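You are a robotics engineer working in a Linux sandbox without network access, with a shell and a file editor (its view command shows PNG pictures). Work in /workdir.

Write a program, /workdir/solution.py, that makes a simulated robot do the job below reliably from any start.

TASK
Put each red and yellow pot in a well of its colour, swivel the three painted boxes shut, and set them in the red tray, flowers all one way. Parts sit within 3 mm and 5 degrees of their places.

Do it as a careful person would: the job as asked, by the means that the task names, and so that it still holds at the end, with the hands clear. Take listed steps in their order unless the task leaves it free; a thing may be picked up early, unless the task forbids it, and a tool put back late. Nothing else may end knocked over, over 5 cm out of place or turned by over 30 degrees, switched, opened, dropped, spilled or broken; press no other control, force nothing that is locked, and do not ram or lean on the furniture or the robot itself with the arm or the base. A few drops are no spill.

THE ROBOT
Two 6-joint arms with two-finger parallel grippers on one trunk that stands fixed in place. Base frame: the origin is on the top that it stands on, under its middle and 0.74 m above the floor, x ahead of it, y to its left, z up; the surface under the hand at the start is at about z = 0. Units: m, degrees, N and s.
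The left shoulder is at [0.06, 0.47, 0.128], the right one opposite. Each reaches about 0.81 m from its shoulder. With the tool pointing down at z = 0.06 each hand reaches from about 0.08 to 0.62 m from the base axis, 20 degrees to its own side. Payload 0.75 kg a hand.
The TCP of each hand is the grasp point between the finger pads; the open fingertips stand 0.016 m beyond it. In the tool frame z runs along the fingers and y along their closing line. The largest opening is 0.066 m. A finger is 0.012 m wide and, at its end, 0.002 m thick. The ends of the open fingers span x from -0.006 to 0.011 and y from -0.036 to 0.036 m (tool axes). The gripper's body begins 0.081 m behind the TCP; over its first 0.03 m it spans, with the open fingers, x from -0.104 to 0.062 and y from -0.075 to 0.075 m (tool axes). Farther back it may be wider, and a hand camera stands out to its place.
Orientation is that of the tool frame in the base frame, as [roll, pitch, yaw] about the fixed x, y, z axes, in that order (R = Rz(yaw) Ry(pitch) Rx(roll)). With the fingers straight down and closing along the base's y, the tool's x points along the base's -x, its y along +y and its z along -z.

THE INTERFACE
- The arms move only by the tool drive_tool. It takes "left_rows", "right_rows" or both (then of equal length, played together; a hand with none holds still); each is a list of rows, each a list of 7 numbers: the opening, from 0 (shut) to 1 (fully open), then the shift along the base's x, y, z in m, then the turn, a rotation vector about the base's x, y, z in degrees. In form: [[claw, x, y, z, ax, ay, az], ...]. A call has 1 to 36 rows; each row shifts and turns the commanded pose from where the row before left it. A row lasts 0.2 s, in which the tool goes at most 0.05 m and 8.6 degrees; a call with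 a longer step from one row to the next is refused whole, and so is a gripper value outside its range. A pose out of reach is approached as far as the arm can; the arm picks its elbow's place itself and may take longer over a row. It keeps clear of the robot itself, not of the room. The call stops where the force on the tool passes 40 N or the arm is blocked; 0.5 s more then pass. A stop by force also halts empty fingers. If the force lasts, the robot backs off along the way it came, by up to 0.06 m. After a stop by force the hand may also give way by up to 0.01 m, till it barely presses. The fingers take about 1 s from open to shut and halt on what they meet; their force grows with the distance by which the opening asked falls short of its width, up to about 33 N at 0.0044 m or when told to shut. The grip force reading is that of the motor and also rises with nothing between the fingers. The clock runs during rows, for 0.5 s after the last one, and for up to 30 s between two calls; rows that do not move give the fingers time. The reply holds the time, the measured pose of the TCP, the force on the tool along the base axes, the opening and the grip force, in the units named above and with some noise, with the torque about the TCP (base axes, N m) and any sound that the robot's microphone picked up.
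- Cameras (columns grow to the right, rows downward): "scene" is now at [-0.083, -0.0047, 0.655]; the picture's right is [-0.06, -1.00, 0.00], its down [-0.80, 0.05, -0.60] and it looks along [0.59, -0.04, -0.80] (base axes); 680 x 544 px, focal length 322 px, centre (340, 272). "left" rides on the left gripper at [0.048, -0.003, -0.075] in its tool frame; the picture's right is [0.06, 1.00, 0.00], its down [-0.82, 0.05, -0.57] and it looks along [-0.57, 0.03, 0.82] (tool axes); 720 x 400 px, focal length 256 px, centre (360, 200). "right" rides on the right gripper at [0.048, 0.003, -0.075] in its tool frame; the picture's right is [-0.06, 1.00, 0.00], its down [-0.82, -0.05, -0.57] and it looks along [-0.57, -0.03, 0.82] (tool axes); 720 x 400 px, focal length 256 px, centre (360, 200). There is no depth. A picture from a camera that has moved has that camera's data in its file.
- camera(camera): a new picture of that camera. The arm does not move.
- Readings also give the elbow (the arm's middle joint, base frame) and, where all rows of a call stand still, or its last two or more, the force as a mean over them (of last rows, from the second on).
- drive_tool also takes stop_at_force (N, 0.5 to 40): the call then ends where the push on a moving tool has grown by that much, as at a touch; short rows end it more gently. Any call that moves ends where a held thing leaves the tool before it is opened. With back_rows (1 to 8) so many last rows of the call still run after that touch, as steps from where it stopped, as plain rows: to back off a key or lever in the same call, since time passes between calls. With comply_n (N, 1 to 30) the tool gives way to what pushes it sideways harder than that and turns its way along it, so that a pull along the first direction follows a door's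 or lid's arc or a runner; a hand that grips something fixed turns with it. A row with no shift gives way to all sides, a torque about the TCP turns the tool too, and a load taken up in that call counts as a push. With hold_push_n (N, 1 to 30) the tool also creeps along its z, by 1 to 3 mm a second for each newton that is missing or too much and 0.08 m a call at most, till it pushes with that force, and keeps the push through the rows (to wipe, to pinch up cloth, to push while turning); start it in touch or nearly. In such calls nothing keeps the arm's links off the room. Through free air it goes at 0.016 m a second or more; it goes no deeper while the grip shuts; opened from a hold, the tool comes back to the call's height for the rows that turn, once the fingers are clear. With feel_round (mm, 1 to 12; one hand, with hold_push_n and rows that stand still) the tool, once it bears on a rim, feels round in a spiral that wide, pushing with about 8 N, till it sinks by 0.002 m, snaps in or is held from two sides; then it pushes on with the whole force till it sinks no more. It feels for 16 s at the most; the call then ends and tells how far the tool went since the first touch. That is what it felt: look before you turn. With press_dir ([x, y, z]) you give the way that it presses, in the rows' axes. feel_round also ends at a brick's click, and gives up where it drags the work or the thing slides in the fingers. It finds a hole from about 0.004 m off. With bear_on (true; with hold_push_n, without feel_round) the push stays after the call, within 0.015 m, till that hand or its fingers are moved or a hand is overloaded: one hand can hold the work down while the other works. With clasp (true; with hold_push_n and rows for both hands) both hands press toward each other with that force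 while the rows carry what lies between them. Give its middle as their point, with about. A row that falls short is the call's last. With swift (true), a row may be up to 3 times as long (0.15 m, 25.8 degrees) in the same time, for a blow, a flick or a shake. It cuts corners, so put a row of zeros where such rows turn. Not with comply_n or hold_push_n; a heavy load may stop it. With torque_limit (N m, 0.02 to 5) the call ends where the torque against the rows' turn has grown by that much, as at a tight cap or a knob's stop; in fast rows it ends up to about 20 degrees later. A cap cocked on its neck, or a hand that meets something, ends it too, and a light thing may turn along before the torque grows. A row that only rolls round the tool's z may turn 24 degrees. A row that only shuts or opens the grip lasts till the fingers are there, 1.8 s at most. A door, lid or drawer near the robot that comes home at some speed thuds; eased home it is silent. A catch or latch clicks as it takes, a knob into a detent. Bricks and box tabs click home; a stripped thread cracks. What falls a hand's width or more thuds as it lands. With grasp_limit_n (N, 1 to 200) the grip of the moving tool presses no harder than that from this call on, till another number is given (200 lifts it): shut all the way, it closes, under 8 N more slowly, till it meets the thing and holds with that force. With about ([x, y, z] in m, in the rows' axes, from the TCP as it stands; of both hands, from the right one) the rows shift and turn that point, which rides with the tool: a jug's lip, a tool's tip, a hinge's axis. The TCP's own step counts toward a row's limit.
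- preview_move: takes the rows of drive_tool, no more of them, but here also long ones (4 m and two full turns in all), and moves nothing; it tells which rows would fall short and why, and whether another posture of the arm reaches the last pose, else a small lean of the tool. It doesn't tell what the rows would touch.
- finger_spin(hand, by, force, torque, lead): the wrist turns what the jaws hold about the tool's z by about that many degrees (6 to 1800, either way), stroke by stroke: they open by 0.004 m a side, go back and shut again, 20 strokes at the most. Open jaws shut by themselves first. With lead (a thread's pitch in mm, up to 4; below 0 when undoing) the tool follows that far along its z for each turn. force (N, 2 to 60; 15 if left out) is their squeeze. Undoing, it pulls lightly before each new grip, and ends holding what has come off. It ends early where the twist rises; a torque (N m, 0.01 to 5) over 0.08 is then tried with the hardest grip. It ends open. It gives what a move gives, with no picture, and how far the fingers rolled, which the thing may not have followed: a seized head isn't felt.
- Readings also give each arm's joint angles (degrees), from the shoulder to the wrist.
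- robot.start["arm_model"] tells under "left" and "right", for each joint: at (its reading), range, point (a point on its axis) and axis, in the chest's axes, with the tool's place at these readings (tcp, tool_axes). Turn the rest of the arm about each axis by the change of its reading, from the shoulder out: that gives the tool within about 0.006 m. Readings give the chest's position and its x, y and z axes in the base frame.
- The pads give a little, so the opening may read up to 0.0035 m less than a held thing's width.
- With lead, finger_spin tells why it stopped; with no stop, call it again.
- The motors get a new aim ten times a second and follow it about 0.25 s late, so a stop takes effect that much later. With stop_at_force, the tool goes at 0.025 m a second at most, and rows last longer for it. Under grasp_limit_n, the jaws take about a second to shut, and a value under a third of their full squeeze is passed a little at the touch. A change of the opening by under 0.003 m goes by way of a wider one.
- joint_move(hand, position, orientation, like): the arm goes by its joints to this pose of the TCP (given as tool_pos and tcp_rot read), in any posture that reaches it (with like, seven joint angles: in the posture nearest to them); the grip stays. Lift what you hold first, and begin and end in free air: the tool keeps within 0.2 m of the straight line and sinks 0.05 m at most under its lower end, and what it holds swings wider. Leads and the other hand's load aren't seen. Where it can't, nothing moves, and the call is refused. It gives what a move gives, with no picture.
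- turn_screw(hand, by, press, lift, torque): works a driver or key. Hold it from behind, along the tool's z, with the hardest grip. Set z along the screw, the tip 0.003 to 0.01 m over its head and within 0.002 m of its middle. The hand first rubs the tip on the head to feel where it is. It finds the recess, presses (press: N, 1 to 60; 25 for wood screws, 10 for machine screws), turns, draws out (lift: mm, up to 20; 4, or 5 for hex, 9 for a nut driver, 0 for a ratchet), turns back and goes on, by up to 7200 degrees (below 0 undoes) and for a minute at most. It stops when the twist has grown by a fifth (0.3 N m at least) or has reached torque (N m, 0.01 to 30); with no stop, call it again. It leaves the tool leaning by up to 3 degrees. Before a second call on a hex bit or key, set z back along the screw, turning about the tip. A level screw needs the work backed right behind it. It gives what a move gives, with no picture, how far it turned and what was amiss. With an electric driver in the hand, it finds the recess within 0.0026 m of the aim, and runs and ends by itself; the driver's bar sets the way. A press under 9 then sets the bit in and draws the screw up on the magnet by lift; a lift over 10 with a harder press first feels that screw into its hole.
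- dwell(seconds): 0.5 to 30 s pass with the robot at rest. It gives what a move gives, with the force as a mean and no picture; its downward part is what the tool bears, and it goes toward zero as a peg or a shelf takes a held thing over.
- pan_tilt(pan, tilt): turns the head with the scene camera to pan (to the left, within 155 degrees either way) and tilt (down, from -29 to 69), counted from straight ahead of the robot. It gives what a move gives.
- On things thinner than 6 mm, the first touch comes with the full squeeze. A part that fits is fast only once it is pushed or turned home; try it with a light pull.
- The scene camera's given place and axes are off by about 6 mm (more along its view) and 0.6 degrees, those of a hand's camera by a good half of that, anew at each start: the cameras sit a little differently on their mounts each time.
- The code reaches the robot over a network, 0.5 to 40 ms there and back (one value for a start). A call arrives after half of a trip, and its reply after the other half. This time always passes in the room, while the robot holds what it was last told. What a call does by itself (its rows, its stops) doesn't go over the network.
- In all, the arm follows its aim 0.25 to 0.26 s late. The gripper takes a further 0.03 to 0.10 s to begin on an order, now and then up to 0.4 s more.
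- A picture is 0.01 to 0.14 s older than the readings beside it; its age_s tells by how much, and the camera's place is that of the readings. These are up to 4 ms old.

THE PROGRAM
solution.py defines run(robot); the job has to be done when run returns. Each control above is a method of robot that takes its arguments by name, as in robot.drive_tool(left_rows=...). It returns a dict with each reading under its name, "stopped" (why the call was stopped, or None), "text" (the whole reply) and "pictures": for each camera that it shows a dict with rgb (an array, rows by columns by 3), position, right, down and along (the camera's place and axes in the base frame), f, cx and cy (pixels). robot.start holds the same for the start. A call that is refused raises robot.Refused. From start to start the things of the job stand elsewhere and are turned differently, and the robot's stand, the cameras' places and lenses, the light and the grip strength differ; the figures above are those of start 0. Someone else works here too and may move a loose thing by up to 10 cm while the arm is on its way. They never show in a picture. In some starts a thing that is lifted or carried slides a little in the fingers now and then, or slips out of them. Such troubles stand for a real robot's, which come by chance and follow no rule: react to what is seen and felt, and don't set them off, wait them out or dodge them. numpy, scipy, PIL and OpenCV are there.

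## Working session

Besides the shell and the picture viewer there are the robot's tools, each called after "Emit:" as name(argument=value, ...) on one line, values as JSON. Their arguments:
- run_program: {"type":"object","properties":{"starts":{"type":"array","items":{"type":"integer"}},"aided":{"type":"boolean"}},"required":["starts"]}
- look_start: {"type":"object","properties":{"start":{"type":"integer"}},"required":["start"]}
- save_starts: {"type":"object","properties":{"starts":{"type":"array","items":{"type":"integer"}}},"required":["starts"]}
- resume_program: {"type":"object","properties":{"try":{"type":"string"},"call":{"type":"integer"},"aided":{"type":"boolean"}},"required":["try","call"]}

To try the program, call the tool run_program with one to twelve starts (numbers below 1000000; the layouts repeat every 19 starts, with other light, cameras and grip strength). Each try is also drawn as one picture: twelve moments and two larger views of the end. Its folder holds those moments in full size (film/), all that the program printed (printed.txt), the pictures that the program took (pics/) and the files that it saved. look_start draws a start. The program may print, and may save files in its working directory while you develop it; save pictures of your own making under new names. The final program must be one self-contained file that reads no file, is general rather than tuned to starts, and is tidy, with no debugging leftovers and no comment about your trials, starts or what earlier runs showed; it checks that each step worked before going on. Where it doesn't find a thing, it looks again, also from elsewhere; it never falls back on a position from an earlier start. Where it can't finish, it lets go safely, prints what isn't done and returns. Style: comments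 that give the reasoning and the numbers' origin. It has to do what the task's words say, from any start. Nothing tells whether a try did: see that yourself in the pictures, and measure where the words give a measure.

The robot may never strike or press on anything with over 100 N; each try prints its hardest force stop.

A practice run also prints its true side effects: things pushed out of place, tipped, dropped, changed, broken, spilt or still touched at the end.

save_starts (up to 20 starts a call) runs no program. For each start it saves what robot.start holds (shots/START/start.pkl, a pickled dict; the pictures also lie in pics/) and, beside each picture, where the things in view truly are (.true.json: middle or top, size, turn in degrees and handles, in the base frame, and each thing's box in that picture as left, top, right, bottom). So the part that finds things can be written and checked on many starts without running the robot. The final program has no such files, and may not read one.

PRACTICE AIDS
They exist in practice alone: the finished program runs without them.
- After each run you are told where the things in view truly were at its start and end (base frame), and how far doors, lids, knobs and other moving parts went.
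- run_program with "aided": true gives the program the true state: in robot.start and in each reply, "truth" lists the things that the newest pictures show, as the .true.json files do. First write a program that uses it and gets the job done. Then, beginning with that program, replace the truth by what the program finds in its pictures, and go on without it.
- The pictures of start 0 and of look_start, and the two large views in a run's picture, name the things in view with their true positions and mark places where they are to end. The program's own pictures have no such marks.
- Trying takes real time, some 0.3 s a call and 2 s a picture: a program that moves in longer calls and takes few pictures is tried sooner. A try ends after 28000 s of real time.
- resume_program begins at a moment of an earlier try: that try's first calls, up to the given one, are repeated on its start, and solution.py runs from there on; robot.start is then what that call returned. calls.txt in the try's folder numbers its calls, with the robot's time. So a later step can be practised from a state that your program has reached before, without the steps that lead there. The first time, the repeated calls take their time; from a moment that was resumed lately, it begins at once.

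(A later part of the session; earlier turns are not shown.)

Emit:
run_program(starts=[229,249,219,226,44,45], aided=true)

```text
start 229: the program ran to its end; ended at 653 s after 346 calls; force stops 0; side effects: none; picture: runs/020_start229/film.png
truly, at the start (base frame, m): red gift tray middle [0.35, 0.225, 0.008], turned -91.0 degrees; painted pine box middle [0.084, 0.176, 0.013], turned -71.0 degrees; yellow pot middle [0.11, -0.266, 0.009], turned 53.0 degrees; red pot middle [0.372, -0.001, 0.009], turned 60.0 degrees; painted pine box middle [0.208, 0.329, 0.013], turned -118.0 degrees; yellow pot middle [0.2, 0.123, 0.009], turned -24.0 degrees; red pot middle [0.148, -0.008, 0.009], turned -137.0 degrees; painted pine box middle [0.377, -0.23, 0.013], turned 155.0 degrees; yellow pot middle [0.177, -0.113, 0.009], turned 99.0 degrees; red pot middle [0.275, -0.158, 0.009], turned -102.0 degrees; painted swivel lid middle [0.252, 0.406, 0.03], turned to 130.0 degrees (shut 0.0, open 135.0); gift set leaflet middle [0.559, 0.141, 0.133], turned -91.0 degrees; painted swivel lid middle [0.457, -0.269, 0.03], turned to 130.0 degrees (shut 0.0, open 135.0); painted swivel lid middle [0.058, 0.26, 0.03], turned to 130.0 degrees (shut 0.0, open 135.0); brass top nut middle [0.248, -0.33, 0.023], turned -90.0 degrees; green bead middle [0.243, -0.405, 0.028], turned -90.0 degrees
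truly, at the end (base frame, m): red gift tray middle [0.35, 0.226, 0.008], turned -91.0 degrees; painted pine box middle [0.35, 0.226, 0.017], turned -1.0 degrees; painted pine box middle [0.348, 0.158, 0.017], turned -2.0 degrees; painted pine box middle [0.352, 0.293, 0.017], turned -2.0 degrees; red bead middle [0.243, -0.485, 0.02], turned -90.0 degrees; green bead middle [0.243, -0.405, 0.028], turned -90.0 degrees; short lamp arm middle [0.338, -0.415, 0.012], turned -88.0 degrees; brass top nut middle [0.248, -0.33, 0.023], turned -90.0 degrees; painted swivel lid middle [0.352, 0.293, 0.034], turned to 0.2 degrees (shut 0.0, open 135.0); marble lamp base middle [0.288, -0.65, 0.084], turned -90.0 degrees; long lamp arm middle [0.413, -0.425, 0.012], turned -88.0 degrees; painted swivel lid middle [0.35, 0.226, 0.034], turned to 0.6 degrees (shut 0.0, open 135.0); painted swivel lid middle [0.348, 0.158, 0.034], turned to 0.1 degrees (shut 0.0, open 135.0); lamp tree leaflet middle [0.585, -0.65, 0.133], turned -90.0 degrees
truly, parts that move: painted swivel lid turns from 0 (shut) to 135 (open) degrees: 130 at the start, 130 to 130 on the way, 130 at the end; painted swivel lid turns from 0 (shut) to 135 (open) degrees: 130 at the start, 130 to 130 on the way, 130 at the end; painted swivel lid turns from 0 (shut) to 135 (open) degrees: 130 at the start, 130 to 130 on the way, 130 at the end; painted swivel lid turns from 0 (shut) to 135 (open) degrees: 130 at the start, 0 to 130 on the way, 0 at the end; painted swivel lid turns from 0 (shut) to 135 (open) degrees: 130 at the start, 130 to 130 on the way, 130 at the end; painted swivel lid turns from 0 (shut) to 135 (open) degrees: 130 at the start, 130 to 130 on the way, 130 at the end; painted swivel lid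 turns from 0 (shut) to 135 (open) degrees: 7.4 at the start, 0 to 7.4 on the way, 0 at the end; painted swivel lid turns from 0 (shut) to 135 (open) degrees: 130 at the start, 130 to 130 on the way, 130 at the end
Setback: the yellow pot slipped out of the left hand
Setback: the box slipped out of the right hand
Setback: the box slipped out of the left hand
Done.

start 249: the program ran to its end; ended at 685 s after 357 calls; force stops 0; side effects: none; picture: runs/020_start249/film.png
truly, at the start (base frame, m): red gift tray middle [0.307, 0.034, 0.008], turned -90.0 degrees; painted pine box middle [0.179, 0.211, 0.013], turned -92.0 degrees; yellow pot middle [0.227, -0.363, 0.009], turned -24.0 degrees; red pot middle [0.313, -0.132, 0.009], turned -106.0 degrees; painted pine box middle [0.489, 0.29, 0.013], turned -135.0 degrees; yellow pot middle [0.185, -0.02, 0.009], turned 177.0 degrees; red pot middle [0.413, -0.021, 0.009], turned 57.0 degrees; painted pine box middle [0.158, -0.284, 0.013], turned 6.0 degrees; yellow pot middle [0.089, -0.089, 0.009], turned 69.0 degrees; red pot middle [0.374, -0.315, 0.009], turned 28.0 degrees; gift set leaflet middle [0.559, -0.012, 0.133], turned -89.0 degrees; painted swivel lid middle [0.185, 0.3, 0.03], turned to 130.0 degrees (shut 0.0, open 135.0); painted swivel lid middle [0.069, -0.29, 0.03], turned to 130.0 degrees (shut 0.0, open 135.0); brass top nut middle [0.248, -0.43, 0.023], turned -90.0 degrees; painted swivel lid middle [0.553, 0.35, 0.03], turned to 130.0 degrees (shut 0.0, open 135.0); green bead middle [0.243, -0.505, 0.028], turned -90.0 degrees
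truly, at the end (base frame, m): red gift tray middle [0.307, 0.033, 0.008], turned -89.0 degrees; painted pine box middle [0.305, 0.101, 0.017], turned -179.0 degrees; painted pine box middle [0.308, 0.032, 0.017], turned -180.0 degrees; painted pine box middle [0.308, -0.035, 0.017], turned -180.0 degrees; green bead middle [0.243, -0.505, 0.028], turned -90.0 degrees; brass top nut middle [0.248, -0.43, 0.023], turned -90.0 degrees; red bead middle [0.243, -0.585, 0.02], turned -90.0 degrees; short lamp arm middle [0.338, -0.515, 0.012], turned -88.0 degrees; long lamp arm middle [0.413, -0.525, 0.012], turned -88.0 degrees; marble lamp base middle [0.288, -0.75, 0.084], turned -90.0 degrees; painted swivel lid middle [0.305, 0.101, 0.034], turned to 0.1 degrees (shut 0.0, open 135.0); lamp tree leaflet middle [0.585, -0.75, 0.133], turned -90.0 degrees
truly, parts that move: painted swivel lid turns from 0 (shut) to 135 (open) degrees: 130 at the start, 130 to 130 on the way, 130 at the end; painted swivel lid turns from 0 (shut) to 135 (open) degrees: 130 at the start, 130 to 130 on the way, 130 at the end; painted swivel lid turns from 0 (shut) to 135 (open) degrees: 130 at the start, 130 to 130 on the way, 130 at the end; painted swivel lid turns from 0 (shut) to 135 (open) degrees: 130 at the start, -0 to 130.2 on the way, 0.1 at the end; painted swivel lid turns from 0 (shut) to 135 (open) degrees: 130 at the start, 130 to 130 on the way, 130 at the end; painted swivel lid turns from 0 (shut) to 135 (open) degrees: 130.2 at the start, 130.2 to 130.2 on the way, 130.2 at the end; painted swivel lid turns from 0 (shut) to 135 (open) degrees: 130.2 at the start, 130.2 to 130.2 on the way, 130.2 at the end; painted swivel lid turns from 0 (shut) to 135 (open) degrees: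 130.2 at the start, 130.2 to 130.2 on the way, 130.2 at the end
Setback: the red pot slipped out of the right hand
Setback: the box is not where it was
Setback: the red pot slipped out of the left hand
Setback: the red pot did not enter its well
Done.

start 219: the program ran to its end; ended at 361 s after 137 calls; force stops 0; side effects: none; picture: runs/020_start219/film.png
truly, at the start (base frame, m): red gift tray middle [0.191, 0.051, 0.008], turned -34.0 degrees; painted pine box middle [0.213, 0.252, 0.013], turned -61.0 degrees; yellow pot middle [0.323, -0.157, 0.009], turned 157.0 degrees; red pot middle [0.389, 0.12, 0.009], turned -174.0 degrees; painted pine box middle [0.35, 0.246, 0.013], turned 76.0 degrees; yellow pot middle [0.227, -0.226, 0.009], turned 13.0 degrees; red pot middle [0.425, 0.013, 0.009], turned -86.0 degrees; painted pine box middle [0.455, -0.301, 0.013], turned 166.0 degrees; yellow pot middle [0.036, -0.144, 0.009], turned -86.0 degrees; red pot middle [0.213, -0.375, 0.009], turned 129.0 degrees; painted swivel lid middle [0.326, 0.16, 0.03], turned to 130.0 degrees (shut 0.0, open 135.0); gift set leaflet middle [0.579, 0.048, 0.133], turned -92.0 degrees; painted swivel lid middle [0.173, 0.331, 0.03], turned to 130.0 degrees (shut 0.0, open 135.0); painted swivel lid middle [0.54, -0.326, 0.03], turned to 130.0 degrees (shut 0.0, open 135.0); brass top nut middle [0.248, -0.43, 0.023], turned -90.0 degrees; green bead middle [0.243, -0.505, 0.028], turned -90.0 degrees
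truly, at the end (base frame, m): red gift tray middle [0.191, 0.051, 0.008], turned -34.0 degrees; painted pine box middle [0.213, 0.252, 0.013], turned -61.0 degrees; yellow pot middle [0.323, -0.157, 0.009], turned 157.0 degrees; red pot middle [0.389, 0.12, 0.009], turned -174.0 degrees; painted pine box middle [0.35, 0.246, 0.013], turned 76.0 degrees; yellow pot middle [0.277, -0.211, 0.009], turned 4.0 degrees; red pot middle [0.425, 0.013, 0.009], turned -86.0 degrees; painted pine box middle [0.464, -0.3, 0.013], turned 167.0 degrees; yellow pot middle [0.036, -0.144, 0.009], turned -86.0 degrees; red pot middle [0.436, -0.297, 0.017], turned -133.0 degrees; painted swivel lid middle [0.326, 0.16, 0.03], turned to 130.0 degrees (shut 0.0, open 135.0); painted swivel lid middle [0.173, 0.331, 0.03], turned to 130.0 degrees (shut 0.0, open 135.0); green bead middle [0.243, -0.505, 0.028], turned -90.0 degrees; brass top nut middle [0.248, -0.43, 0.023], turned -90.0 degrees; red bead middle [0.243, -0.585, 0.02], turned -90.0 degrees; short lamp arm middle [0.338, -0.515, 0.012], turned -88.0 degrees
truly, parts that move: painted swivel lid turns from 0 (shut) to 135 (open) degrees: 130 at the start, 130 to 130 on the way, 130 at the end; painted swivel lid turns from 0 (shut) to 135 (open) degrees: 130 at the start, 130 to 130 on the way, 130 at the end; painted swivel lid turns from 0 (shut) to 135 (open) degrees: 130 at the start, 130 to 130 on the way, 130 at the end; painted swivel lid turns from 0 (shut) to 135 (open) degrees: 130 at the start, 130 to 130 on the way, 130 at the end; painted swivel lid turns from 0 (shut) to 135 (open) degrees: 130 at the start, 130 to 130 on the way, 130 at the end; painted swivel lid turns from 0 (shut) to 135 (open) degrees: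 130 at the start, 130 to 130 on the way, 130 at the end
Setback: the yellow pot did not enter its well
while setting down: the yellow pot slipped out of the right hand
Setback: the red pot slipped out of the right hand
Setback: the red pot slipped out of the right hand
Not done: 3 red pot(s) not in a well; 3 yellow pot(s) not in a well; 3 lid(s) not shut; 3 box(es) not in the tray

start 226: the program ran to its end; ended at 482 s after 214 calls; force stops 0; side effects: none; picture: runs/020_start226/film.png
truly, at the start (base frame, m): red gift tray middle [0.39, 0.184, 0.008], turned -75.0 degrees; painted pine box middle [0.227, 0.449, 0.013], turned 127.0 degrees; yellow pot middle [0.214, 0.09, 0.009], turned -62.0 degrees; red pot middle [0.416, -0.07, 0.009], turned 60.0 degrees; painted pine box middle [0.453, 0.414, 0.013], turned 64.0 degrees; yellow pot middle [0.401, 0.026, 0.009], turned 176.0 degrees; red pot middle [0.088, -0.036, 0.009], turned 107.0 degrees; painted pine box middle [0.259, -0.039, 0.013], turned 103.0 degrees; yellow pot middle [0.374, -0.258, 0.009], turned 50.0 degrees; red pot middle [0.296, -0.19, 0.009], turned 161.0 degrees; painted swivel lid middle [0.276, -0.125, 0.03], turned to 130.0 degrees (shut 0.0, open 135.0); painted swivel lid middle [0.412, 0.335, 0.03], turned to 130.0 degrees (shut 0.0, open 135.0); painted swivel lid middle [0.278, 0.377, 0.03], turned to 130.0 degrees (shut 0.0, open 135.0); gift set leaflet middle [0.607, 0.032, 0.133], turned -94.0 degrees; brass top nut middle [0.298, -0.33, 0.023], turned -90.0 degrees; green bead middle [0.293, -0.405, 0.028], turned -90.0 degrees
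truly, at the end (base frame, m): red gift tray middle [0.39, 0.184, 0.008], turned -75.0 degrees; painted pine box middle [0.227, 0.449, 0.013], turned 127.0 degrees; yellow pot middle [0.241, 0.43, 0.011], turned -12.0 degrees; red pot middle [0.416, -0.07, 0.009], turned 60.0 degrees; painted pine box middle [0.453, 0.414, 0.013], turned 64.0 degrees; yellow pot middle [0.401, 0.026, 0.009], turned 176.0 degrees; red pot middle [0.396, 0.177, 0.013], turned -178.0 degrees; painted pine box middle [0.259, -0.039, 0.013], turned 103.0 degrees; yellow pot middle [0.264, -0.061, 0.011], turned 135.0 degrees; red pot middle [0.254, -0.017, 0.011], turned 173.0 degrees; green bead middle [0.293, -0.405, 0.028], turned -90.0 degrees; red bead middle [0.293, -0.485, 0.02], turned -90.0 degrees; brass top nut middle [0.298, -0.33, 0.023], turned -90.0 degrees; short lamp arm middle [0.388, -0.415, 0.012], turned -88.0 degrees; painted swivel lid middle [0.278, 0.377, 0.03], turned to 130.0 degrees (shut 0.0, open 135.0); marble lamp base middle [0.338, -0.65, 0.084], turned -90.0 degrees
truly, parts that move: painted swivel lid turns from 0 (shut) to 135 (open) degrees: 130 at the start, 130 to 130 on the way, 130 at the end; painted swivel lid turns from 0 (shut) to 135 (open) degrees: 130 at the start, 130 to 130 on the way, 130 at the end; painted swivel lid turns from 0 (shut) to 135 (open) degrees: 130 at the start, 130 to 130 on the way, 130 at the end; painted swivel lid turns from 0 (shut) to 135 (open) degrees: 130 at the start, 130 to 130 on the way, 130 at the end
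Setback: the red pot slipped out of the right hand
Setback: the red pot is not where it was
Setback: the red pot slipped out of the left hand
Not done: 2 red pot(s) not in a well; 1 yellow pot(s) not in a well; 3 lid(s) not shut; 3 box(es) not in the tray

start 44: the program ran to its end; ended at 765 s after 392 calls; force stops 0; side effects: none; picture: runs/020_start44/film.png
truly, at the start (base frame, m): red gift tray middle [0.327, 0.006, 0.008], turned -89.0 degrees; painted pine box middle [0.131, 0.297, 0.013], turned 92.0 degrees; yellow pot middle [0.431, -0.054, 0.009], turned -70.0 degrees; red pot middle [0.141, -0.128, 0.009], turned 153.0 degrees; painted pine box middle [0.296, 0.204, 0.013], turned -122.0 degrees; yellow pot middle [0.536, -0.241, 0.009], turned -6.0 degrees; red pot middle [0.089, -0.199, 0.009], turned -83.0 degrees; painted pine box middle [0.147, -0.02, 0.013], turned -123.0 degrees; yellow pot middle [0.394, -0.155, 0.009], turned -148.0 degrees; red pot middle [0.283, -0.158, 0.009], turned 9.0 degrees; painted swivel lid middle [0.344, 0.278, 0.03], turned to 130.0 degrees (shut 0.0, open 135.0); painted swivel lid middle [0.198, 0.052, 0.03], turned to 130.0 degrees (shut 0.0, open 135.0); painted swivel lid middle [0.131, 0.208, 0.03], turned to 130.0 degrees (shut 0.0, open 135.0); gift set leaflet middle [0.585, 0.02, 0.133], turned -90.0 degrees; brass top nut middle [0.248, -0.43, 0.023], turned -90.0 degrees; green bead middle [0.243, -0.505, 0.028], turned -90.0 degrees
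truly, at the end (base frame, m): red gift tray middle [0.327, 0.003, 0.008], turned -89.0 degrees; painted pine box middle [0.327, 0.004, 0.017], turned -179.0 degrees; painted pine box middle [0.326, 0.07, 0.017], turned -179.0 degrees; painted pine box middle [0.33, -0.064, 0.017], turned -179.0 degrees; green bead middle [0.243, -0.505, 0.028], turned -90.0 degrees; brass top nut middle [0.248, -0.43, 0.023], turned -90.0 degrees; short lamp arm middle [0.338, -0.515, 0.012], turned -88.0 degrees; red bead middle [0.243, -0.585, 0.02], turned -90.0 degrees; long lamp arm middle [0.413, -0.525, 0.012], turned -88.0 degrees; marble lamp base middle [0.288, -0.75, 0.084], turned -90.0 degrees
truly, parts that move: painted swivel lid turns from 0 (shut) to 135 (open) degrees: 130 at the start, 130 to 130.1 on the way, 130.1 at the end; painted swivel lid turns from 0 (shut) to 135 (open) degrees: 130 at the start, 130 to 130 on the way, 130 at the end; painted swivel lid turns from 0 (shut) to 135 (open) degrees: 130 at the start, 130 to 130 on the way, 130 at the end; painted swivel lid turns from 0 (shut) to 135 (open) degrees: 130 at the start, -0 to 130.1 on the way, -0 at the end; painted swivel lid turns from 0 (shut) to 135 (open) degrees: 130.1 at the start, 130.1 to 130.1 on the way, 130.1 at the end; painted swivel lid turns from 0 (shut) to 135 (open) degrees: 130.5 at the start, 130.5 to 130.5 on the way, 130.5 at the end; painted swivel lid turns from 0 (shut) to 135 (open) degrees: 2.4 at the start, 2.4 to 2.4 on the way, 2.4 at the end; painted swivel lid turns from 0 (shut) to 135 (open) degrees: -0 at the start, -0 to -0 on the way, -0 at the end
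Setback: the red pot is not where it was
Setback: the red pot slipped out of the right hand
Setback: the red pot slipped out of the right hand
Setback: the red pot slipped out of the right hand
Setback: the right arm was stopped: out of reach
Setback: a box is not seen to lie shut and flat in its pocket
Done.

start 45: the program ran to its end; ended at 1021 s after 442 calls; force stops 0; side effects: none; picture: runs/020_start45/film.png
truly, at the start (base frame, m): red gift tray middle [0.289, 0.088, 0.008], turned -102.0 degrees; painted pine box middle [0.207, 0.325, 0.013], turned -119.0 degrees; yellow pot middle [0.479, 0.002, 0.009], turned 127.0 degrees; red pot middle [0.3, -0.144, 0.009], turned -145.0 degrees; painted pine box middle [0.44, 0.306, 0.013], turned 108.0 degrees; yellow pot middle [0.542, -0.232, 0.009], turned 77.0 degrees; red pot middle [0.147, -0.295, 0.009], turned -145.0 degrees; painted pine box middle [0.408, -0.19, 0.013], turned -57.0 degrees; yellow pot middle [0.074, -0.075, 0.009], turned -54.0 degrees; red pot middle [0.124, -0.197, 0.009], turned 171.0 degrees; painted swivel lid middle [0.362, -0.114, 0.03], turned to 130.0 degrees (shut 0.0, open 135.0); painted swivel lid middle [0.465, 0.222, 0.03], turned to 130.0 degrees (shut 0.0, open 135.0); painted swivel lid middle [0.253, 0.4, 0.03], turned to 130.0 degrees (shut 0.0, open 135.0); gift set leaflet middle [0.635, 0.07, 0.133], turned -90.0 degrees; brass top nut middle [0.298, -0.38, 0.023], turned -90.0 degrees; green bead middle [0.293, -0.455, 0.028], turned -90.0 degrees
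truly, at the end (base frame, m): red gift tray middle [0.289, 0.088, 0.008], turned -102.0 degrees; painted pine box middle [0.289, 0.087, 0.017], turned -13.0 degrees; painted pine box middle [0.418, 0.231, 0.027], turned 111.0 degrees; painted pine box middle [0.274, 0.022, 0.017], turned -12.0 degrees; painted swivel lid middle [0.403, 0.221, 0.029], turned to 9.7 degrees (shut 0.0, open 135.0); painted swivel lid middle [0.289, 0.087, 0.034], turned to 0.0 degrees (shut 0.0, open 135.0); green bead middle [0.293, -0.455, 0.028], turned -90.0 degrees; gift set leaflet middle [0.635, 0.07, 0.133], turned -90.0 degrees; painted swivel lid middle [0.274, 0.022, 0.034], turned to 0.0 degrees (shut 0.0, open 135.0); red bead middle [0.293, -0.535, 0.02], turned -90.0 degrees; brass top nut middle [0.298, -0.38, 0.023], turned -90.0 degrees; short lamp arm middle [0.388, -0.465, 0.012], turned -88.0 degrees; long lamp arm middle [0.463, -0.475, 0.012], turned -88.0 degrees; marble lamp base middle [0.338, -0.7, 0.084], turned -90.0 degrees
truly, parts that move: painted swivel lid turns from 0 (shut) to 135 (open) degrees: 130 at the start, 130 to 130 on the way, 130 at the end; painted swivel lid turns from 0 (shut) to 135 (open) degrees: 130 at the start, 130 to 130 on the way, 130 at the end; painted swivel lid turns from 0 (shut) to 135 (open) degrees: 130 at the start, 130 to 130 on the way, 130 at the end; painted swivel lid turns from 0 (shut) to 135 (open) degrees: 130 at the start, 9.7 to 130 on the way, 9.7 at the end; painted swivel lid turns from 0 (shut) to 135 (open) degrees: 130 at the start, 130 to 130 on the way, 130 at the end; painted swivel lid turns from 0 (shut) to 135 (open) degrees: 130 at the start, 130 to 130 on the way, 130 at the end; painted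 swivel lid turns from 0 (shut) to 135 (open) degrees: 130 at the start, 130 to 130 on the way, 130 at the end; painted swivel lid turns from 0 (shut) to 135 (open) degrees: 130 at the start, 130 to 130 on the way, 130 at the end
Setback: the yellow pot slipped out of the right hand
Setback: the yellow pot did not enter its well
Setback: the red pot slipped out of the left hand
Setback: the box slipped out of the left hand
Setback: the box has been turned
Setback: the box has been turned
Setback: the box is not where it was
Setback: the box is not where it was
Setback: the box is not where it was
Setback: the box is not where it was
Setback: the box is not where it was
Setback: the box is not where it was
Setback: the box is not where it was
Setback: the box is not where it was
Setback: the box is not where it was
Setback: the box is not where it was
Setback: the box is not where it was
Setback: the box is not where it was
Setback: the box is not where it was
Setback: the box is not where it was
Setback: the box is not where it was
Setback: the box is not where it was
Setback: the box is not where it was
Setback: the box is not where it was
Setback: the box is not where it was
Not done: 1 lid(s) not shut; 1 box(es) not in the tray
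```

```bash
cd /workdir/dev; ls; cat build.sh; cat s.sh; cat l.sh; wc -l *.py; cd /workdir/runs; ls -d 020*; ../dev/s.sh 020*
```

```text
arm.py
build.sh
c.py
col.py
debug.py
exp_base.py
exp_flip.py
exp_nut.py
fric.py
hand.py
head.py
job.py
kin.py
l.sh
lab.py
labshow.py
lib.py
m.py
plan.py
s.sh
shapes.py
survey.py
t_all.py
t_all2.py
t_cal.py
t_cal0.py
t_cls.py
t_dims.py
t_fit.py
t_hand.py
t_lab.py
t_mount.py
t_plan.py
t_pot.py
t_seat.py
t_show.py
t_state.py
t_sur.py
t_sys.py
t_sys2.py
t_x.py
table.py
things.py
tips.py
view.py
work.py
#!/bin/bash
cd /workdir/dev
P="kin lab shapes view hand things survey arm table plan work job"
if [ "$1" = final ]; then ( cat top.py; for p in $P; do echo; echo; cat $p.py; done ) | grep -v '# DEV$' > ../solution.py
else ( cat head.py debug.py; for p in $P; do echo; echo; cat $p.py; done ) > ../solution.py; fi
python3 -m py_compile ../solution.py; wc -l ../solution.py
#!/bin/bash
# one line per run: steps and troubles
for d in "$@"; do echo "== $d: $(grep -E 'STEP|TROUBLE|ON RIM|LOOK ELSE|SABOTAGE' /workdir/runs/$d/log.txt | sed -E 's/^ *([0-9]+) STEP ([a-z_]+) (left|right)? ?.*/\2/; s/^ *([0-9]+) (TROUBLE|LOOK ELSEWHERE) (.*)/[t\1 \3]/; s/^ *([0-9]+) ON RIM.*/RIM\1/; s/^ *([0-9]+) SABOTAGE.*/DROP\1/' | cut -c1-70 | tr '\n' ' ')"; done
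#!/bin/bash
# l.sh RUN t0 t1 [drive]: the log between two times
awk -v a=$2 -v b=$3 '$1>=a && $1<=b' /workdir/runs/$1/log.txt | ( [ -n "$4" ] && cat || grep -v "  drive" ) | sed -E 's/ +/ /g; s/ z \[.*//' | cut -c1-${W:-200}
   314 arm.py
     9 c.py
    17 col.py
    54 debug.py
    46 exp_base.py
    23 exp_flip.py
    18 exp_nut.py
    25 fric.py
    66 hand.py
    15 head.py
   184 job.py
    43 kin.py
    24 lab.py
    10 labshow.py
    10 lib.py
    11 m.py
   252 plan.py
    58 shapes.py
   130 survey.py
    28 t_all.py
    12 t_all2.py
    26 t_cal.py
     5 t_cal0.py
    13 t_cls.py
    50 t_dims.py
    67 t_fit.py
    18 t_hand.py
    10 t_lab.py
    13 t_mount.py
    36 t_plan.py
    21 t_pot.py
    25 t_seat.py
    12 t_show.py
    17 t_state.py
    30 t_sur.py
    31 t_sys.py
     5 t_sys2.py
    12 t_x.py
   158 table.py
   135 things.py
    46 tips.py
   281 view.py
   400 work.py
  2760 total
020_start219
020_start226
020_start229
020_start249
020_start44
020_start45
== 020_start219: calibrate calibrate fill [t60 the yellow pot did not enter its well ] DROP60 look_into fill DROP96 [t102 the red pot slipped out of the right hand ] look_into fill DROP129 [t137 the red pot slipped out of the right hand ] look_into hunt hunt hunt hunt hunt hunt hunt hunt hunt hunt hunt hunt hunt hunt hunt hunt hunt 
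== 020_start226: calibrate calibrate fill DROP55 [t60 the red pot slipped out of the right hand ] look_into fill fill [t114 the red pot is not where it was ] fill fill fill DROP208 [t222 the red pot slipped out of the left hand ] look_into hunt hunt hunt hunt hunt hunt hunt hunt hunt hunt hunt hunt hunt hunt hunt hunt hunt hunt hunt hunt hunt hunt hunt 
== 020_start229: calibrate calibrate fill fill fill fill fill fill DROP229 [t236 the yellow pot slipped out of the left hand ] look_into fill shut carry_aside shut carry_aside DROP389 [t398 the box slipped out of the right hand ] shut seat DROP440 [t447 the box slipped out of the left hand ] seat look_over seat look_over carry_aside seat look_over 
== 020_start249: calibrate calibrate fill DROP52 [t57 the red pot slipped out of the right hand ] look_into fill fill fill fill DROP193 [t196 the box is not where it was ] look_into fill fill fill DROP332 [t339 the red pot slipped out of the left hand ] look_into fill [t379 the red pot did not enter its well ] look_into fill shut shut carry_aside shut seat look_over seat look_over seat look_over 
== 020_start44: calibrate calibrate fill fill [t80 the red pot is not where it was ] fill DROP98 [t103 the red pot slipped out of the right hand ] look_into fill DROP133 [t138 the red pot slipped out of the right hand ] look_into fill DROP168 [t173 the red pot slipped out of the right hand ] calibrate look_into fill fill fill fill carry_aside [t394 the right arm was stopped: out of reach ] carry_aside fill shut shut shut seat look_over [t621 a box is not seen to lie shut and flat in its pocket ] seat look_over seat look_over seat look_over 
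== 020_start45: calibrate calibrate fill fill DROP89 [t95 the yellow pot slipped out of the right hand ] look_into hunt carry_aside fill [t171 the yellow pot did not enter its well ] look_into fill fill fill fill fill DROP364 [t370 the red pot slipped out of the left hand ] look_into fill shut shut shut seat DROP520 [t526 the box slipped out of the left hand ] seat [t536 the box has been turned ] seat look_over seat [t607 the box has been turned ] seat RIM636 look_over seat [t682 the box is not where it was ] shut [t701 the box is not where it was ] shut [t710 the box is not where it was ] shut [t732 the box is not where it was ] calibrate [t743 the box is not where it was ] calibrate shut [t762 the box is not where it was ] shut [t785 the box is not where it was ] shut [t798 the box is not where it was ] calibrate [t821 the box is not where it was ] calibrate shut [t840 the box is not where it was ] shut [t854 the box is not where it was ] shut [t867 the box is not where it was ] calibrate shut [t889 the box is not where it was ] shut [t902 the box is not where it was ] shut [t915 the box is not where it was ] shut shut [t948 the box is not where it was ] calibrate shut [t970 the box is not where it was ] shut shut [t1008 the box is not where it was ] shut [t1021 the box is not where it was ] 
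```

```bash
cd /workdir/dev; cat work.py
```

```text
CARRY = POCKET_FLOOR + LID_TOP + 0.011      # a load travels just high enough to clear any part of the job


class Hands:
    """The single steps, each guided and checked by the hand's camera."""

    def __init__(self, robot):
        self.robot, self.table = robot, Table()
        self.arms = [Arm(robot, "left"), Arm(robot, "right")]
        self.planner = Planner(self.table, self.arms)
        self.origin = None      # where the thing in hand was taken from
        self.bound_for = None   # the arm that travelled last, and its goal

    def travel(self, arm, goal):
        """Up, round and down to a pose, with 16 mm of room beside the hand and 10 mm below it.
        A load goes no higher than it must, so that it cannot fall far."""
        self.bound_for = arm, goal
        start, points, blocks = arm.pose(), arm.points(), self.table.blocks()
        levels, best = np.arange(0.0, 0.26, 0.007), None
        # If the straight way is barred, the hand draws in toward its shoulder, swings out round the head's pole,
        # or stands plumb on the way.
        plumb = [(tip, attitude(heading(R))) for tip, R in (start, goal)]
        bows = np.array([(0.0, 0.0), (0.0, -0.06), (0.0, -0.12), (0.2 * arm.sign, 0.0), (0.45 * arm.sign, 0.0)])
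        for stops, bow in itertools.product(([start, goal], [start, *plumb, goal]), bows):
            way = [start]
            for a, b in zip(stops, stops[1:]):
                way += arm.line(a, b, 0.025 if arm.load else 0.045, bow * (a[0] is not b[0]))
            tips, turns = np.array([p for p, _ in way]), np.array([R for _, R in way])
            outside = points @ turns.transpose(0, 2, 1)
            floor = (0.012 if arm.load else CARRY) - outside[..., 2].min(1)
            if not arm.load:
                floor = np.maximum(floor, tips[:, 2])
            tries = tips[:, None] * [1, 1, 0] + (floor[:, None] + levels)[..., None] * UP
            room = np.minimum(self.table.room(tries[:, :, None] + outside[:, None] + 0.006 * UP, blocks).min(2), 0.016)
            room[arm.stretch(tries, turns[:, None]) > STRETCH - 0.003] = -1.0
            need = floor + levels[(room - 0.02 * levels).argmax(1)]
            need[[0, -1]] = np.maximum(need[[0, -1]], tips[[0, -1], 2])
            # Each height is reached a row early and kept a row longer, by steps of 20 mm at most.
            apart = np.abs(np.arange(len(way))[:, None] - np.arange(len(way)))
            tips[:, 2] = (need - 0.02 * np.maximum(apart - (1 if arm.load else 0), 0)).max(1)
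            least = room.max(1).min()
            if arm.angles(zip(tips, turns)) is not None:
                merit = least - 0.03 * tips[:, 2].mean() - np.abs(bow) @ [0.005, 0.02]
                if best is None or merit > best[0]:
                    best = merit, least, list(zip(tips, turns))
                if least >= 0.016 and tips[:, 2].max() < max(start[0][2], goal[0][2]) + 0.08:
                    break
        if best is None or best[1] < min(0.0, room[0].max()):       # out of a tight place, no tighter will do
            raise Trouble("there is no free way for the %s hand" % arm.side)
        way = best[2]
        log("travel", arm.side, goal[0] * 1000, "yaw %.0f room %.3f" % (np.degrees(heading(goal[1])), best[1]), "z", np.array([p[2] for p, _ in way[::2]]) * 1000)  # DEV
        up = arm.line(start, way[0], 0.015) if way[0][0][2] > start[0][2] + 0.001 else []
        down = arm.line(way[-1], goal, 0.02) if way[-1][0][2] > goal[0][2] + 0.001 else []
        arm.drive(up + way[1:] + down)

    def park(self, arm):
        """Above the arm's own base, where it hides nothing from the scene camera."""
        if not arm.parked:
            arm.claw = FULL_OPENING
            goal = np.r_[arm.chain.shoulder[:2] + [0.2, 0.0], 0.25], attitude(0.0)
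            try:
                self.travel(arm, goal)
            except Trouble:
                tip, R = arm.pose()
                arm.drive(arm.line((tip, R), (arm.chain.shoulder * 0.15 + tip * 0.85 + 0.1 * UP, R), 0.015))
                arm.go(goal, 0.03)
            arm.parked = True

    def choose(self, arm, view, known, guesses, level=None, least=15):
        """The thing as the hand's camera shows it, near one of the guesses. known is the table's record of it,
        by which the boxes round it are blanked out."""
        labels, first = view.label.copy(), guesses[0]
        for box in self.table.boxes:
            if box is not known:
                in_tray = box.pocket is not None and known is self.table.tray
                (box.following(known, first) if in_tray else box).hide_in(view, 5)
        seen = arm.measure(view, guesses, not first.on_tray if level is None else level, least)
        view.label = labels
        if seen is None:
            raise Trouble("the %s is not where it was" % known.name)
        return seen

    def sight(self, arm, thing, known, view=None):
        """Another look at a thing that this hand has just seen. A few edges will do, since a load may hide the rest."""
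        view = view or arm.see()
        return self.choose(arm, view, known, [thing] + [guess for _, guess in likely(view, thing, 0.008, 0.06, 1)], least=8)

    def first_sight(self, arm, known, view=None):
        """Searches as far round as the errors of both cameras can put the thing: 28 mm once the arm is calibrated.
        The plan's room holds only if the thing still stands about where the survey put it."""
        view = view or arm.see()
        if known is self.table.tray:
            known.taken = [box.pocket for box in self.table.boxes if box.pocket is not None]
        rated = likely(view, known, 0.028 if arm.calibrated else 0.052, 0.2, 4)
        guesses = [guess.facing(view) for rating, guess in rated if rating > rated[0][0] - 0.1] + [known]
        seen = self.choose(arm, view, known, guesses + self.table.guises(guesses[0]))
        log("offset", (seen.at - known.at) * 1000, np.round(np.degrees(wrap(seen.yaw - known.yaw))))  # DEV
        if not known.round and abs(np.sin(seen.yaw - known.yaw)) > 0.2:
            raise Trouble("the %s has been turned" % known.name)
        return arm.register(view, seen, known)

    def take(self, move):
        arm, known, grip = move.arm, move.thing, move.grip
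        arm.claw = grip.opening
        # Which way a lying pot's mouth points shows only to a camera that looks along the table.
        self.travel(arm, raised(grip.pose(known, 0.3 if known.round and known.quarters == 1 else None), HOVER))
        if known.round:
            self.table.spotted = [pot for pot in self.table.spotted if pot.apart(known) > 0.025]
        seen = self.first_sight(arm, known)
        if not known.round:
            self.note_lid(known, seen)
        elif seen.quarters != known.quarters or (seen.quarters == 1 and np.cos(seen.yaw - known.yaw) < 0.8):
            self.table.note(known, seen)
            raise Trouble("the %s does not stand as expected" % known.name)
        elif seen.quarters != 1:
            seen.yaw, seen.turn = known.yaw, seen.turn @ rz(known.yaw - seen.yaw)
        top = max(block[4] for block in seen.blocks()) - seen.at[2]
        for rise in (top + 0.0125 - grip.point[2], 0.0):        # first with the fingertips 9 mm above it
            arm.go(raised(grip.pose(seen), rise), 0.015)
            seen = self.sight(arm, seen, known)
            arm.trim(raised(grip.pose(seen), rise), 0.0015 if rise else 0.002)
        tip, R = arm.pose()
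        miss = R.T @ (grip.pose(seen)[0] - tip)
        if np.abs(miss).max() > 0.0045:
            raise Trouble("the %s hand did not get round the %s" % (arm.side, known.name))
        arm.jaws(0.0)
        # The jaws centre the thing, and square a box to themselves.
        turned, at = R.T @ seen.turn, R.T @ (seen.at - tip)
        if not known.round:
            square = np.cross(turned[:, 1] * np.sign(turned[1, 1]), [0.0, 1.0, 0.0])
            turned = turn(square) @ turned
            at = R.T @ (seen.at + seen.turn @ grip.point - tip) - turned @ grip.point
        at[1] = -(turned @ grip.point)[1]
        arm.load, arm.hold = known.moved(seen.at, seen.yaw, seen.lid), (turned, at)
        arm.load.pocket, arm.load.on_tray, self.origin = None, False, seen
        log("gripped", known.name, arm.opening, miss * 1000, at * 1000)  # DEV
        if not arm.holding():
            arm.load = None
            raise Trouble("the %s hand has no proper hold of the %s" % (arm.side, known.name))
        (self.table.pots if known.round else self.table.boxes).remove(known)
        if known.round:
            self.table.note(known, None)
        else:
            self.table.unseen.append(known)
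            known.seated = False

    def note_lid(self, known, seen):
        """A plan made for a shut box is void if the close look shows its lid ajar or its flower at the other end."""
        if known.shut and seen.lid > 1.5 * SHUT:
            known.shut = False
            raise Trouble("a lid has come ajar")
        if np.cos(seen.yaw - known.yaw) < 0:
            raise Trouble("a box stands the other way round")

    @staticmethod
    def pose_for(arm, target):
        """The hand's pose that brings its load to stand like the target. A pot needs only to be about upright."""
        R = rz(target.yaw) @ arm.hold[0].T
        if target.round:
            lean = np.arctan2(R[:2, 2] @ rz(heading(R))[:2, 0], -R[2, 2])
            R = attitude(heading(R), lean)
            return target.at + target.middle - R @ (arm.hold[1] + arm.hold[0] @ arm.load.middle), R
        return target.at - R @ arm.hold[1], R

    def let_go(self, arm):
        """Open just wide enough, and rise clear of the thing."""
        load, arm.load = arm.load, None
        arm.jaws(load.width + 0.007)
        arm.go(raised(arm.pose(), 0.03), 0.01, free=False)

    def lower(self, arm, target, press=0.001):
        """Straight down with the wrist as it is; returns how far above the target the load has stopped."""
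        tip = self.pose_for(arm, target)[0]
        arm.go((tip - press * UP, arm.pose()[1]), 0.006, free=False)
        log("lowered", (arm.pose()[0] - tip) * 1000)  # DEV
        return arm.pose()[0][2] - tip[2]

    def set_down(self, arm, target):
        self.travel(arm, raised(self.pose_for(arm, target), 0.025))
        view = arm.see()
        middle = target.skin().mean(0)
        around = view.labels(view.project(target.world((middle + 1.15 * (target.skin() - middle)) * [1, 1, 0])))
        if among(around, (WOOD, WHITE, RED, YELLOW)).mean() > 0.3:
            raise Trouble("the place for the %s is no longer free" % target.name)
        arm.go(raised(self.pose_for(arm, target), 0.008), 0.015)
        if self.lower(arm, target) > 0.006:
            raise Trouble("the %s came down on something" % target.name)
        self.record(arm, target)
        self.let_go(arm)

    def record(self, arm, place):
        """Enter the load in the table where it is about to be left, so that the hand keeps clear of it."""
        left = arm.load.moved(place.at, place.yaw)
        left.confirmed = False
        if left.round:
            self.table.pots.append(left)
        else:
            self.table.unseen = [box for box in self.table.unseen if box.filled is not left.filled]
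            self.table.boxes.append(left)
        return left

    def approach(self, move, rise):
        """Bring the load high over its place in the anchor; returns the anchor as seen from there."""
        self.travel(move.arm, raised(self.pose_for(move.arm, move.target), rise))
        return self.first_sight(move.arm, move.anchor)

    def line_up(self, move, anchor, hover, tolerance):
        """Bring the load to hover(its place) and correct that by one more look. Returns the anchor and the place."""
        move.arm.go(hover(move.target.following(move.anchor, anchor)), 0.012)
        anchor = self.sight(move.arm, anchor, move.anchor)
        target = move.target.following(move.anchor, anchor)
        move.arm.trim(hover(target), tolerance)
        return anchor, target

    def carry_aside(self, move):
        self.take(move)
        self.set_down(move.arm, move.target)

    def turn_up(self, move):
        """Give a pot a quarter turn toward upright: take it with the hand leaning one way, set it down leaning the other."""
        arm, target = move.arm, move.target
        self.take(move)
        R = attitude(target.yaw + move.grip.yaw, move.grip.release)
        tip = target.at + target.middle - R @ (arm.hold[1] + arm.hold[0] @ arm.load.middle)
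        self.travel(arm, (tip + 0.015 * UP, R))
        arm.go((tip + 0.001 * UP, R), 0.006, free=False)
        arm.see()  # DEV
        self.table.pots.append(target)
        self.table.mishaps.append(target.at)
        self.let_go(arm)
        arm.see()  # DEV

    def fill(self, move):
        """Put a pot in its well, which leaves it 2.3 mm all round but has no room for the fingers to open:
        they stop 2 mm above the box, and the pot slides down the rest."""
        arm, known = move.arm, move.anchor
        self.take(move)
        known.checked = False
        box, target = self.line_up(move, self.approach(move, 0.035), lambda place: raised(self.pose_for(arm, place), 0.01), 0.001)
        if self.lower(arm, target) > 0.006:
            raise Trouble("the %s did not enter its well" % target.name)
        if arm.pose()[0][2] < box.at[2] + BOX_TOP + 0.0005:
            arm.go(raised(arm.pose(), 0.003))
        arm.load = None
        arm.jaws(target.width + 0.006)
        if arm.opening < target.width + 0.004:      # the tips brace in the well and would lift the box
            arm.jaws(target.width - 0.008)
        arm.go(raised(arm.pose(), 0.02), 0.01)
        arm.claw = FULL_OPENING
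        arm.go(raised(arm.pose(), 0.02))
        view = arm.see()
        box = self.sight(arm, box, known, view)
        known.filled[target.colour] = known.checked = self.holds_pot(arm, view, box, target.colour)
        if not known.checked:
            raise Trouble("the %s is not seen to stand in its well" % target.name)

    @staticmethod
    def holds_pot(arm, view, box, colour):
        """Whether a pot's mouth shows in the well, level and at the height of a pot on the well's floor."""
        place = box.well(colour, WELL_FLOOR)
        pot = arm.measure(view, [Pot(place, colour, in_well=True)], level=False)
        if pot: log("in well", (pot.at + pot.turn[:, 2] * POT_H - place - POT_H * UP) * 1000, np.degrees(np.arccos(pot.turn[2, 2])))  # DEV
        return pot is not None and pot.turn[2, 2] > 0.97 and np.abs(pot.at + (pot.turn[:, 2] - UP) * POT_H - place).max() < 0.006

    def look_into(self, known, arm, pose):
        """Find out what the wells hold."""
        arm.claw = FULL_OPENING
        self.travel(arm, pose)
        view = arm.see()
        seen = self.first_sight(arm, known, view)
        for colour in WELL_X:
            known.filled[colour] = self.holds_pot(arm, view, seen, colour)
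        known.checked = True

    def hunt(self, spot, arm, pose):
        """Look for missing pots round a spot. The nearest box, if it shows, sets the picture right."""
        table = self.table
        arm.claw = FULL_OPENING
        self.travel(arm, pose)
        view = arm.see()
        nearest = min(table.boxes, key=lambda box: gap_to(box.blocks(), spot))
        try:
            seen = self.first_sight(arm, nearest, view)
        except Trouble:
            seen = nearest
        for thing in table.things():
            (seen if thing is nearest else thing).hide_in(view, 3 if thing is nearest else 8)
        near = table.allowed & (np.linalg.norm(CELLS - spot, axis=2) < 0.12)
        table.searched |= near & swept(view)
        for colour in (colour for colour in WELL_X if table.missing(colour) > 0):
            for blob in find_pots(view, near, colour)[:2]:
                pot = arm.measure(view, [blob] + table.guises(blob), level=True)
                log("  blob", blob.at * 1000, "%.2f %.2f" % (blob.rating, blob.share), pot)  # DEV
                if pot:
                    table.spotted.append(Pot(pot.at * [1, 1, 0] + nearest.at - seen.at, colour))
                    break

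    def shut(self, known, arm, yaw, lean):
        """Push the lid round with the closed fingers, look, and push again until it is shut."""
        def look_from_above():
            arm.claw = FULL_OPENING
            self.travel(arm, (known.at + 0.085 * UP - 0.008 * rz(yaw)[:, 0], attitude(yaw, lean)))
            return arm.see()

        view = look_from_above()
        seen = self.first_sight(arm, known, view)
        for colour in WELL_X if known.lid > 1.9 else (): log("  wells", self.holds_pot(arm, view, seen, colour))  # DEV
        for _ in range(5):
            known.at[:2], known.yaw, known.lid = seen.at[:2], seen.yaw, seen.lid
            if seen.lid < SHUT:
                known.shut = True
                return
            choice = self.planner.push(arm, known)
            if choice is None:
                raise Trouble("the lid has no room to turn")
            yaw, lean = choice[2:]
            self.travel(arm, raised(push_path(seen, yaw, lean)[0], 0.04))
            seen = self.sight(arm, seen, known)
            path = push_path(seen, yaw, lean)
            arm.jaws(0.0)
            arm.go(path[0], 0.012)
            if np.linalg.norm(arm.pose()[0] - path[0][0]) > 0.007:
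                raise Trouble("the fingers did not get down beside the lid")
            back = path[-1][0] + 0.008 * rz(seen.yaw)[:, 1], path[-1][1]
            arm.drive(path[1:] + [path[-1]] * 2 + arm.line(path[-1], back, 0.008) + arm.line(back, raised(back, 0.03), 0.015), free=False)
            known.lid = 0.0
            view = look_from_above()
            # Box and lid have both turned by unknown amounts; an open lid is credited with its larger area.
            rated = [(rating + 0.1 * min(lid, 1.2), guess) for lid in np.radians([0, 8, 18, 35, 55, 80, 105, 130])
                     for rating, guess in likely(view, seen.moved(seen.at, seen.yaw - 0.2, lid), 0.032, 0.36, 3)]
            guesses = [guess.facing(view) for _, guess in sorted(rated, key=lambda pair: -pair[0])[:8]]
            seen = self.choose(arm, view, known, guesses)
        raise Trouble("the lid does not stay shut")

    def seat(self, move):
        """Set a box in its pocket. That leaves it 1.3 mm all round, little more than the joints stray. So it dips in
        gently first; if it meets the rim, it is lifted and lined up anew, as sliding it would drag the tray along."""
        arm, depth = move.arm, TRAY_TOP - POCKET_FLOOR
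        self.take(move)
        for box in self.table.boxes:
            box.confirmed = False

        def hover(aside, place):
            """From here a dip of 4 mm brings the box to the rim, so far aside from the middle."""
            tip, R = self.pose_for(arm, place.moved(place.world(aside)))
            return tip + depth * UP - 0.004 * arm.slope(), R

        tray = self.approach(move, CARRY)
        # After two misses the camera's error is to blame, and the aim is shifted in turn.
        for aside in 0.001 * np.array([[0, 0, 0], [0, 0, 0], [1, 0, 0], [-1, 0, 0], [0, 1, 0], [0, -1, 0]]):
            tray, target = self.line_up(move, tray, functools.partial(hover, aside), 0.0005)
            rim = self.pose_for(arm, target)[0][2] + depth
            arm.dip(rim - 0.006)
            log("dipped", (arm.pose()[0] - self.pose_for(arm, target)[0]) @ rz(target.yaw) * 1000)  # DEV
            if arm.pose()[0][2] < rim - 0.001 and self.lower(arm, target, 0.002) < 0.004:
                break
            log("ON RIM")  # DEV
            arm.see()  # DEV
            arm.go(raised(self.pose_for(arm, target), depth + 0.014), 0.008, free=False)
        else:
            raise Trouble("the box does not enter its pocket")
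        self.table.relate(self.record(arm, move.target))
        self.let_go(arm)

    def look_over(self, arm, pose):
        """Measure the tray and the lids in it in one picture. A seated box lies level and in the middle of
        its pocket; one that rests on the rim is 12 mm higher along some side. Bright lids seem up to 4 mm nearer."""
        arm.claw = FULL_OPENING
        self.travel(arm, pose)
        view = arm.see()
        tray, top = self.first_sight(arm, self.table.tray, view), rectangle(BOX_HALF, LID_TOP)
        boxes = [box for box in self.table.boxes if box.pocket is not None]
        for box in boxes:
            box.confirmed, box.seated = True, False
            expected = box.following(self.table.tray, tray)
            expected.lid, expected.yaw_spread = 0.0, 0.012      # the pocket allows 1.5 degrees either way
            seen = self.choose(arm, view, box, [expected], level=False)
            miss = (top @ seen.turn.T + seen.at - tray.at) @ tray.turn - tray.local(expected.world(top))
            log("seat check", miss[:, 2] * 1000, miss.mean(0) * 1000, "share %.2f lid %.1f" % (seen.share, np.degrees(seen.lid)))  # DEV
            box.shut = seen.lid < 1.5 * SHUT
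            lift = (miss[:, 2] + np.roll(miss[:, 2], 1)).max() / 2
            box.seated = box.shut and lift < 0.0065 and np.linalg.norm(miss.mean(0)[:2]) < 0.005
        if not all(box.seated for box in boxes):
            raise Trouble("a box is not seen to lie shut and flat in its pocket")

    def put_back(self, arm):
        """After trouble: set the load down where it came from, or else on the nearest free place."""
        for attempt in range(4):
            if not arm.load:
                return
            places = [] if self.origin.on_tray else [self.origin.moved(self.origin.at * [1, 1, 0])]
            places += [place for _, place in self.planner.free_places(arm.load, [arm], self.origin.at)]
            places = [place for place in places if arm.solve(raised(self.pose_for(arm, place), CARRY)) is not None]
            try:
                self.set_down(arm, places[min(3 * attempt, len(places) - 1)])
            except (Trouble, IndexError) as trouble:
                print("while setting down:", trouble)
        if arm.load:
            self.lower(arm, arm.load.moved(arm.pose()[0] * [1, 1, 0]))
            self.let_go(arm)
```

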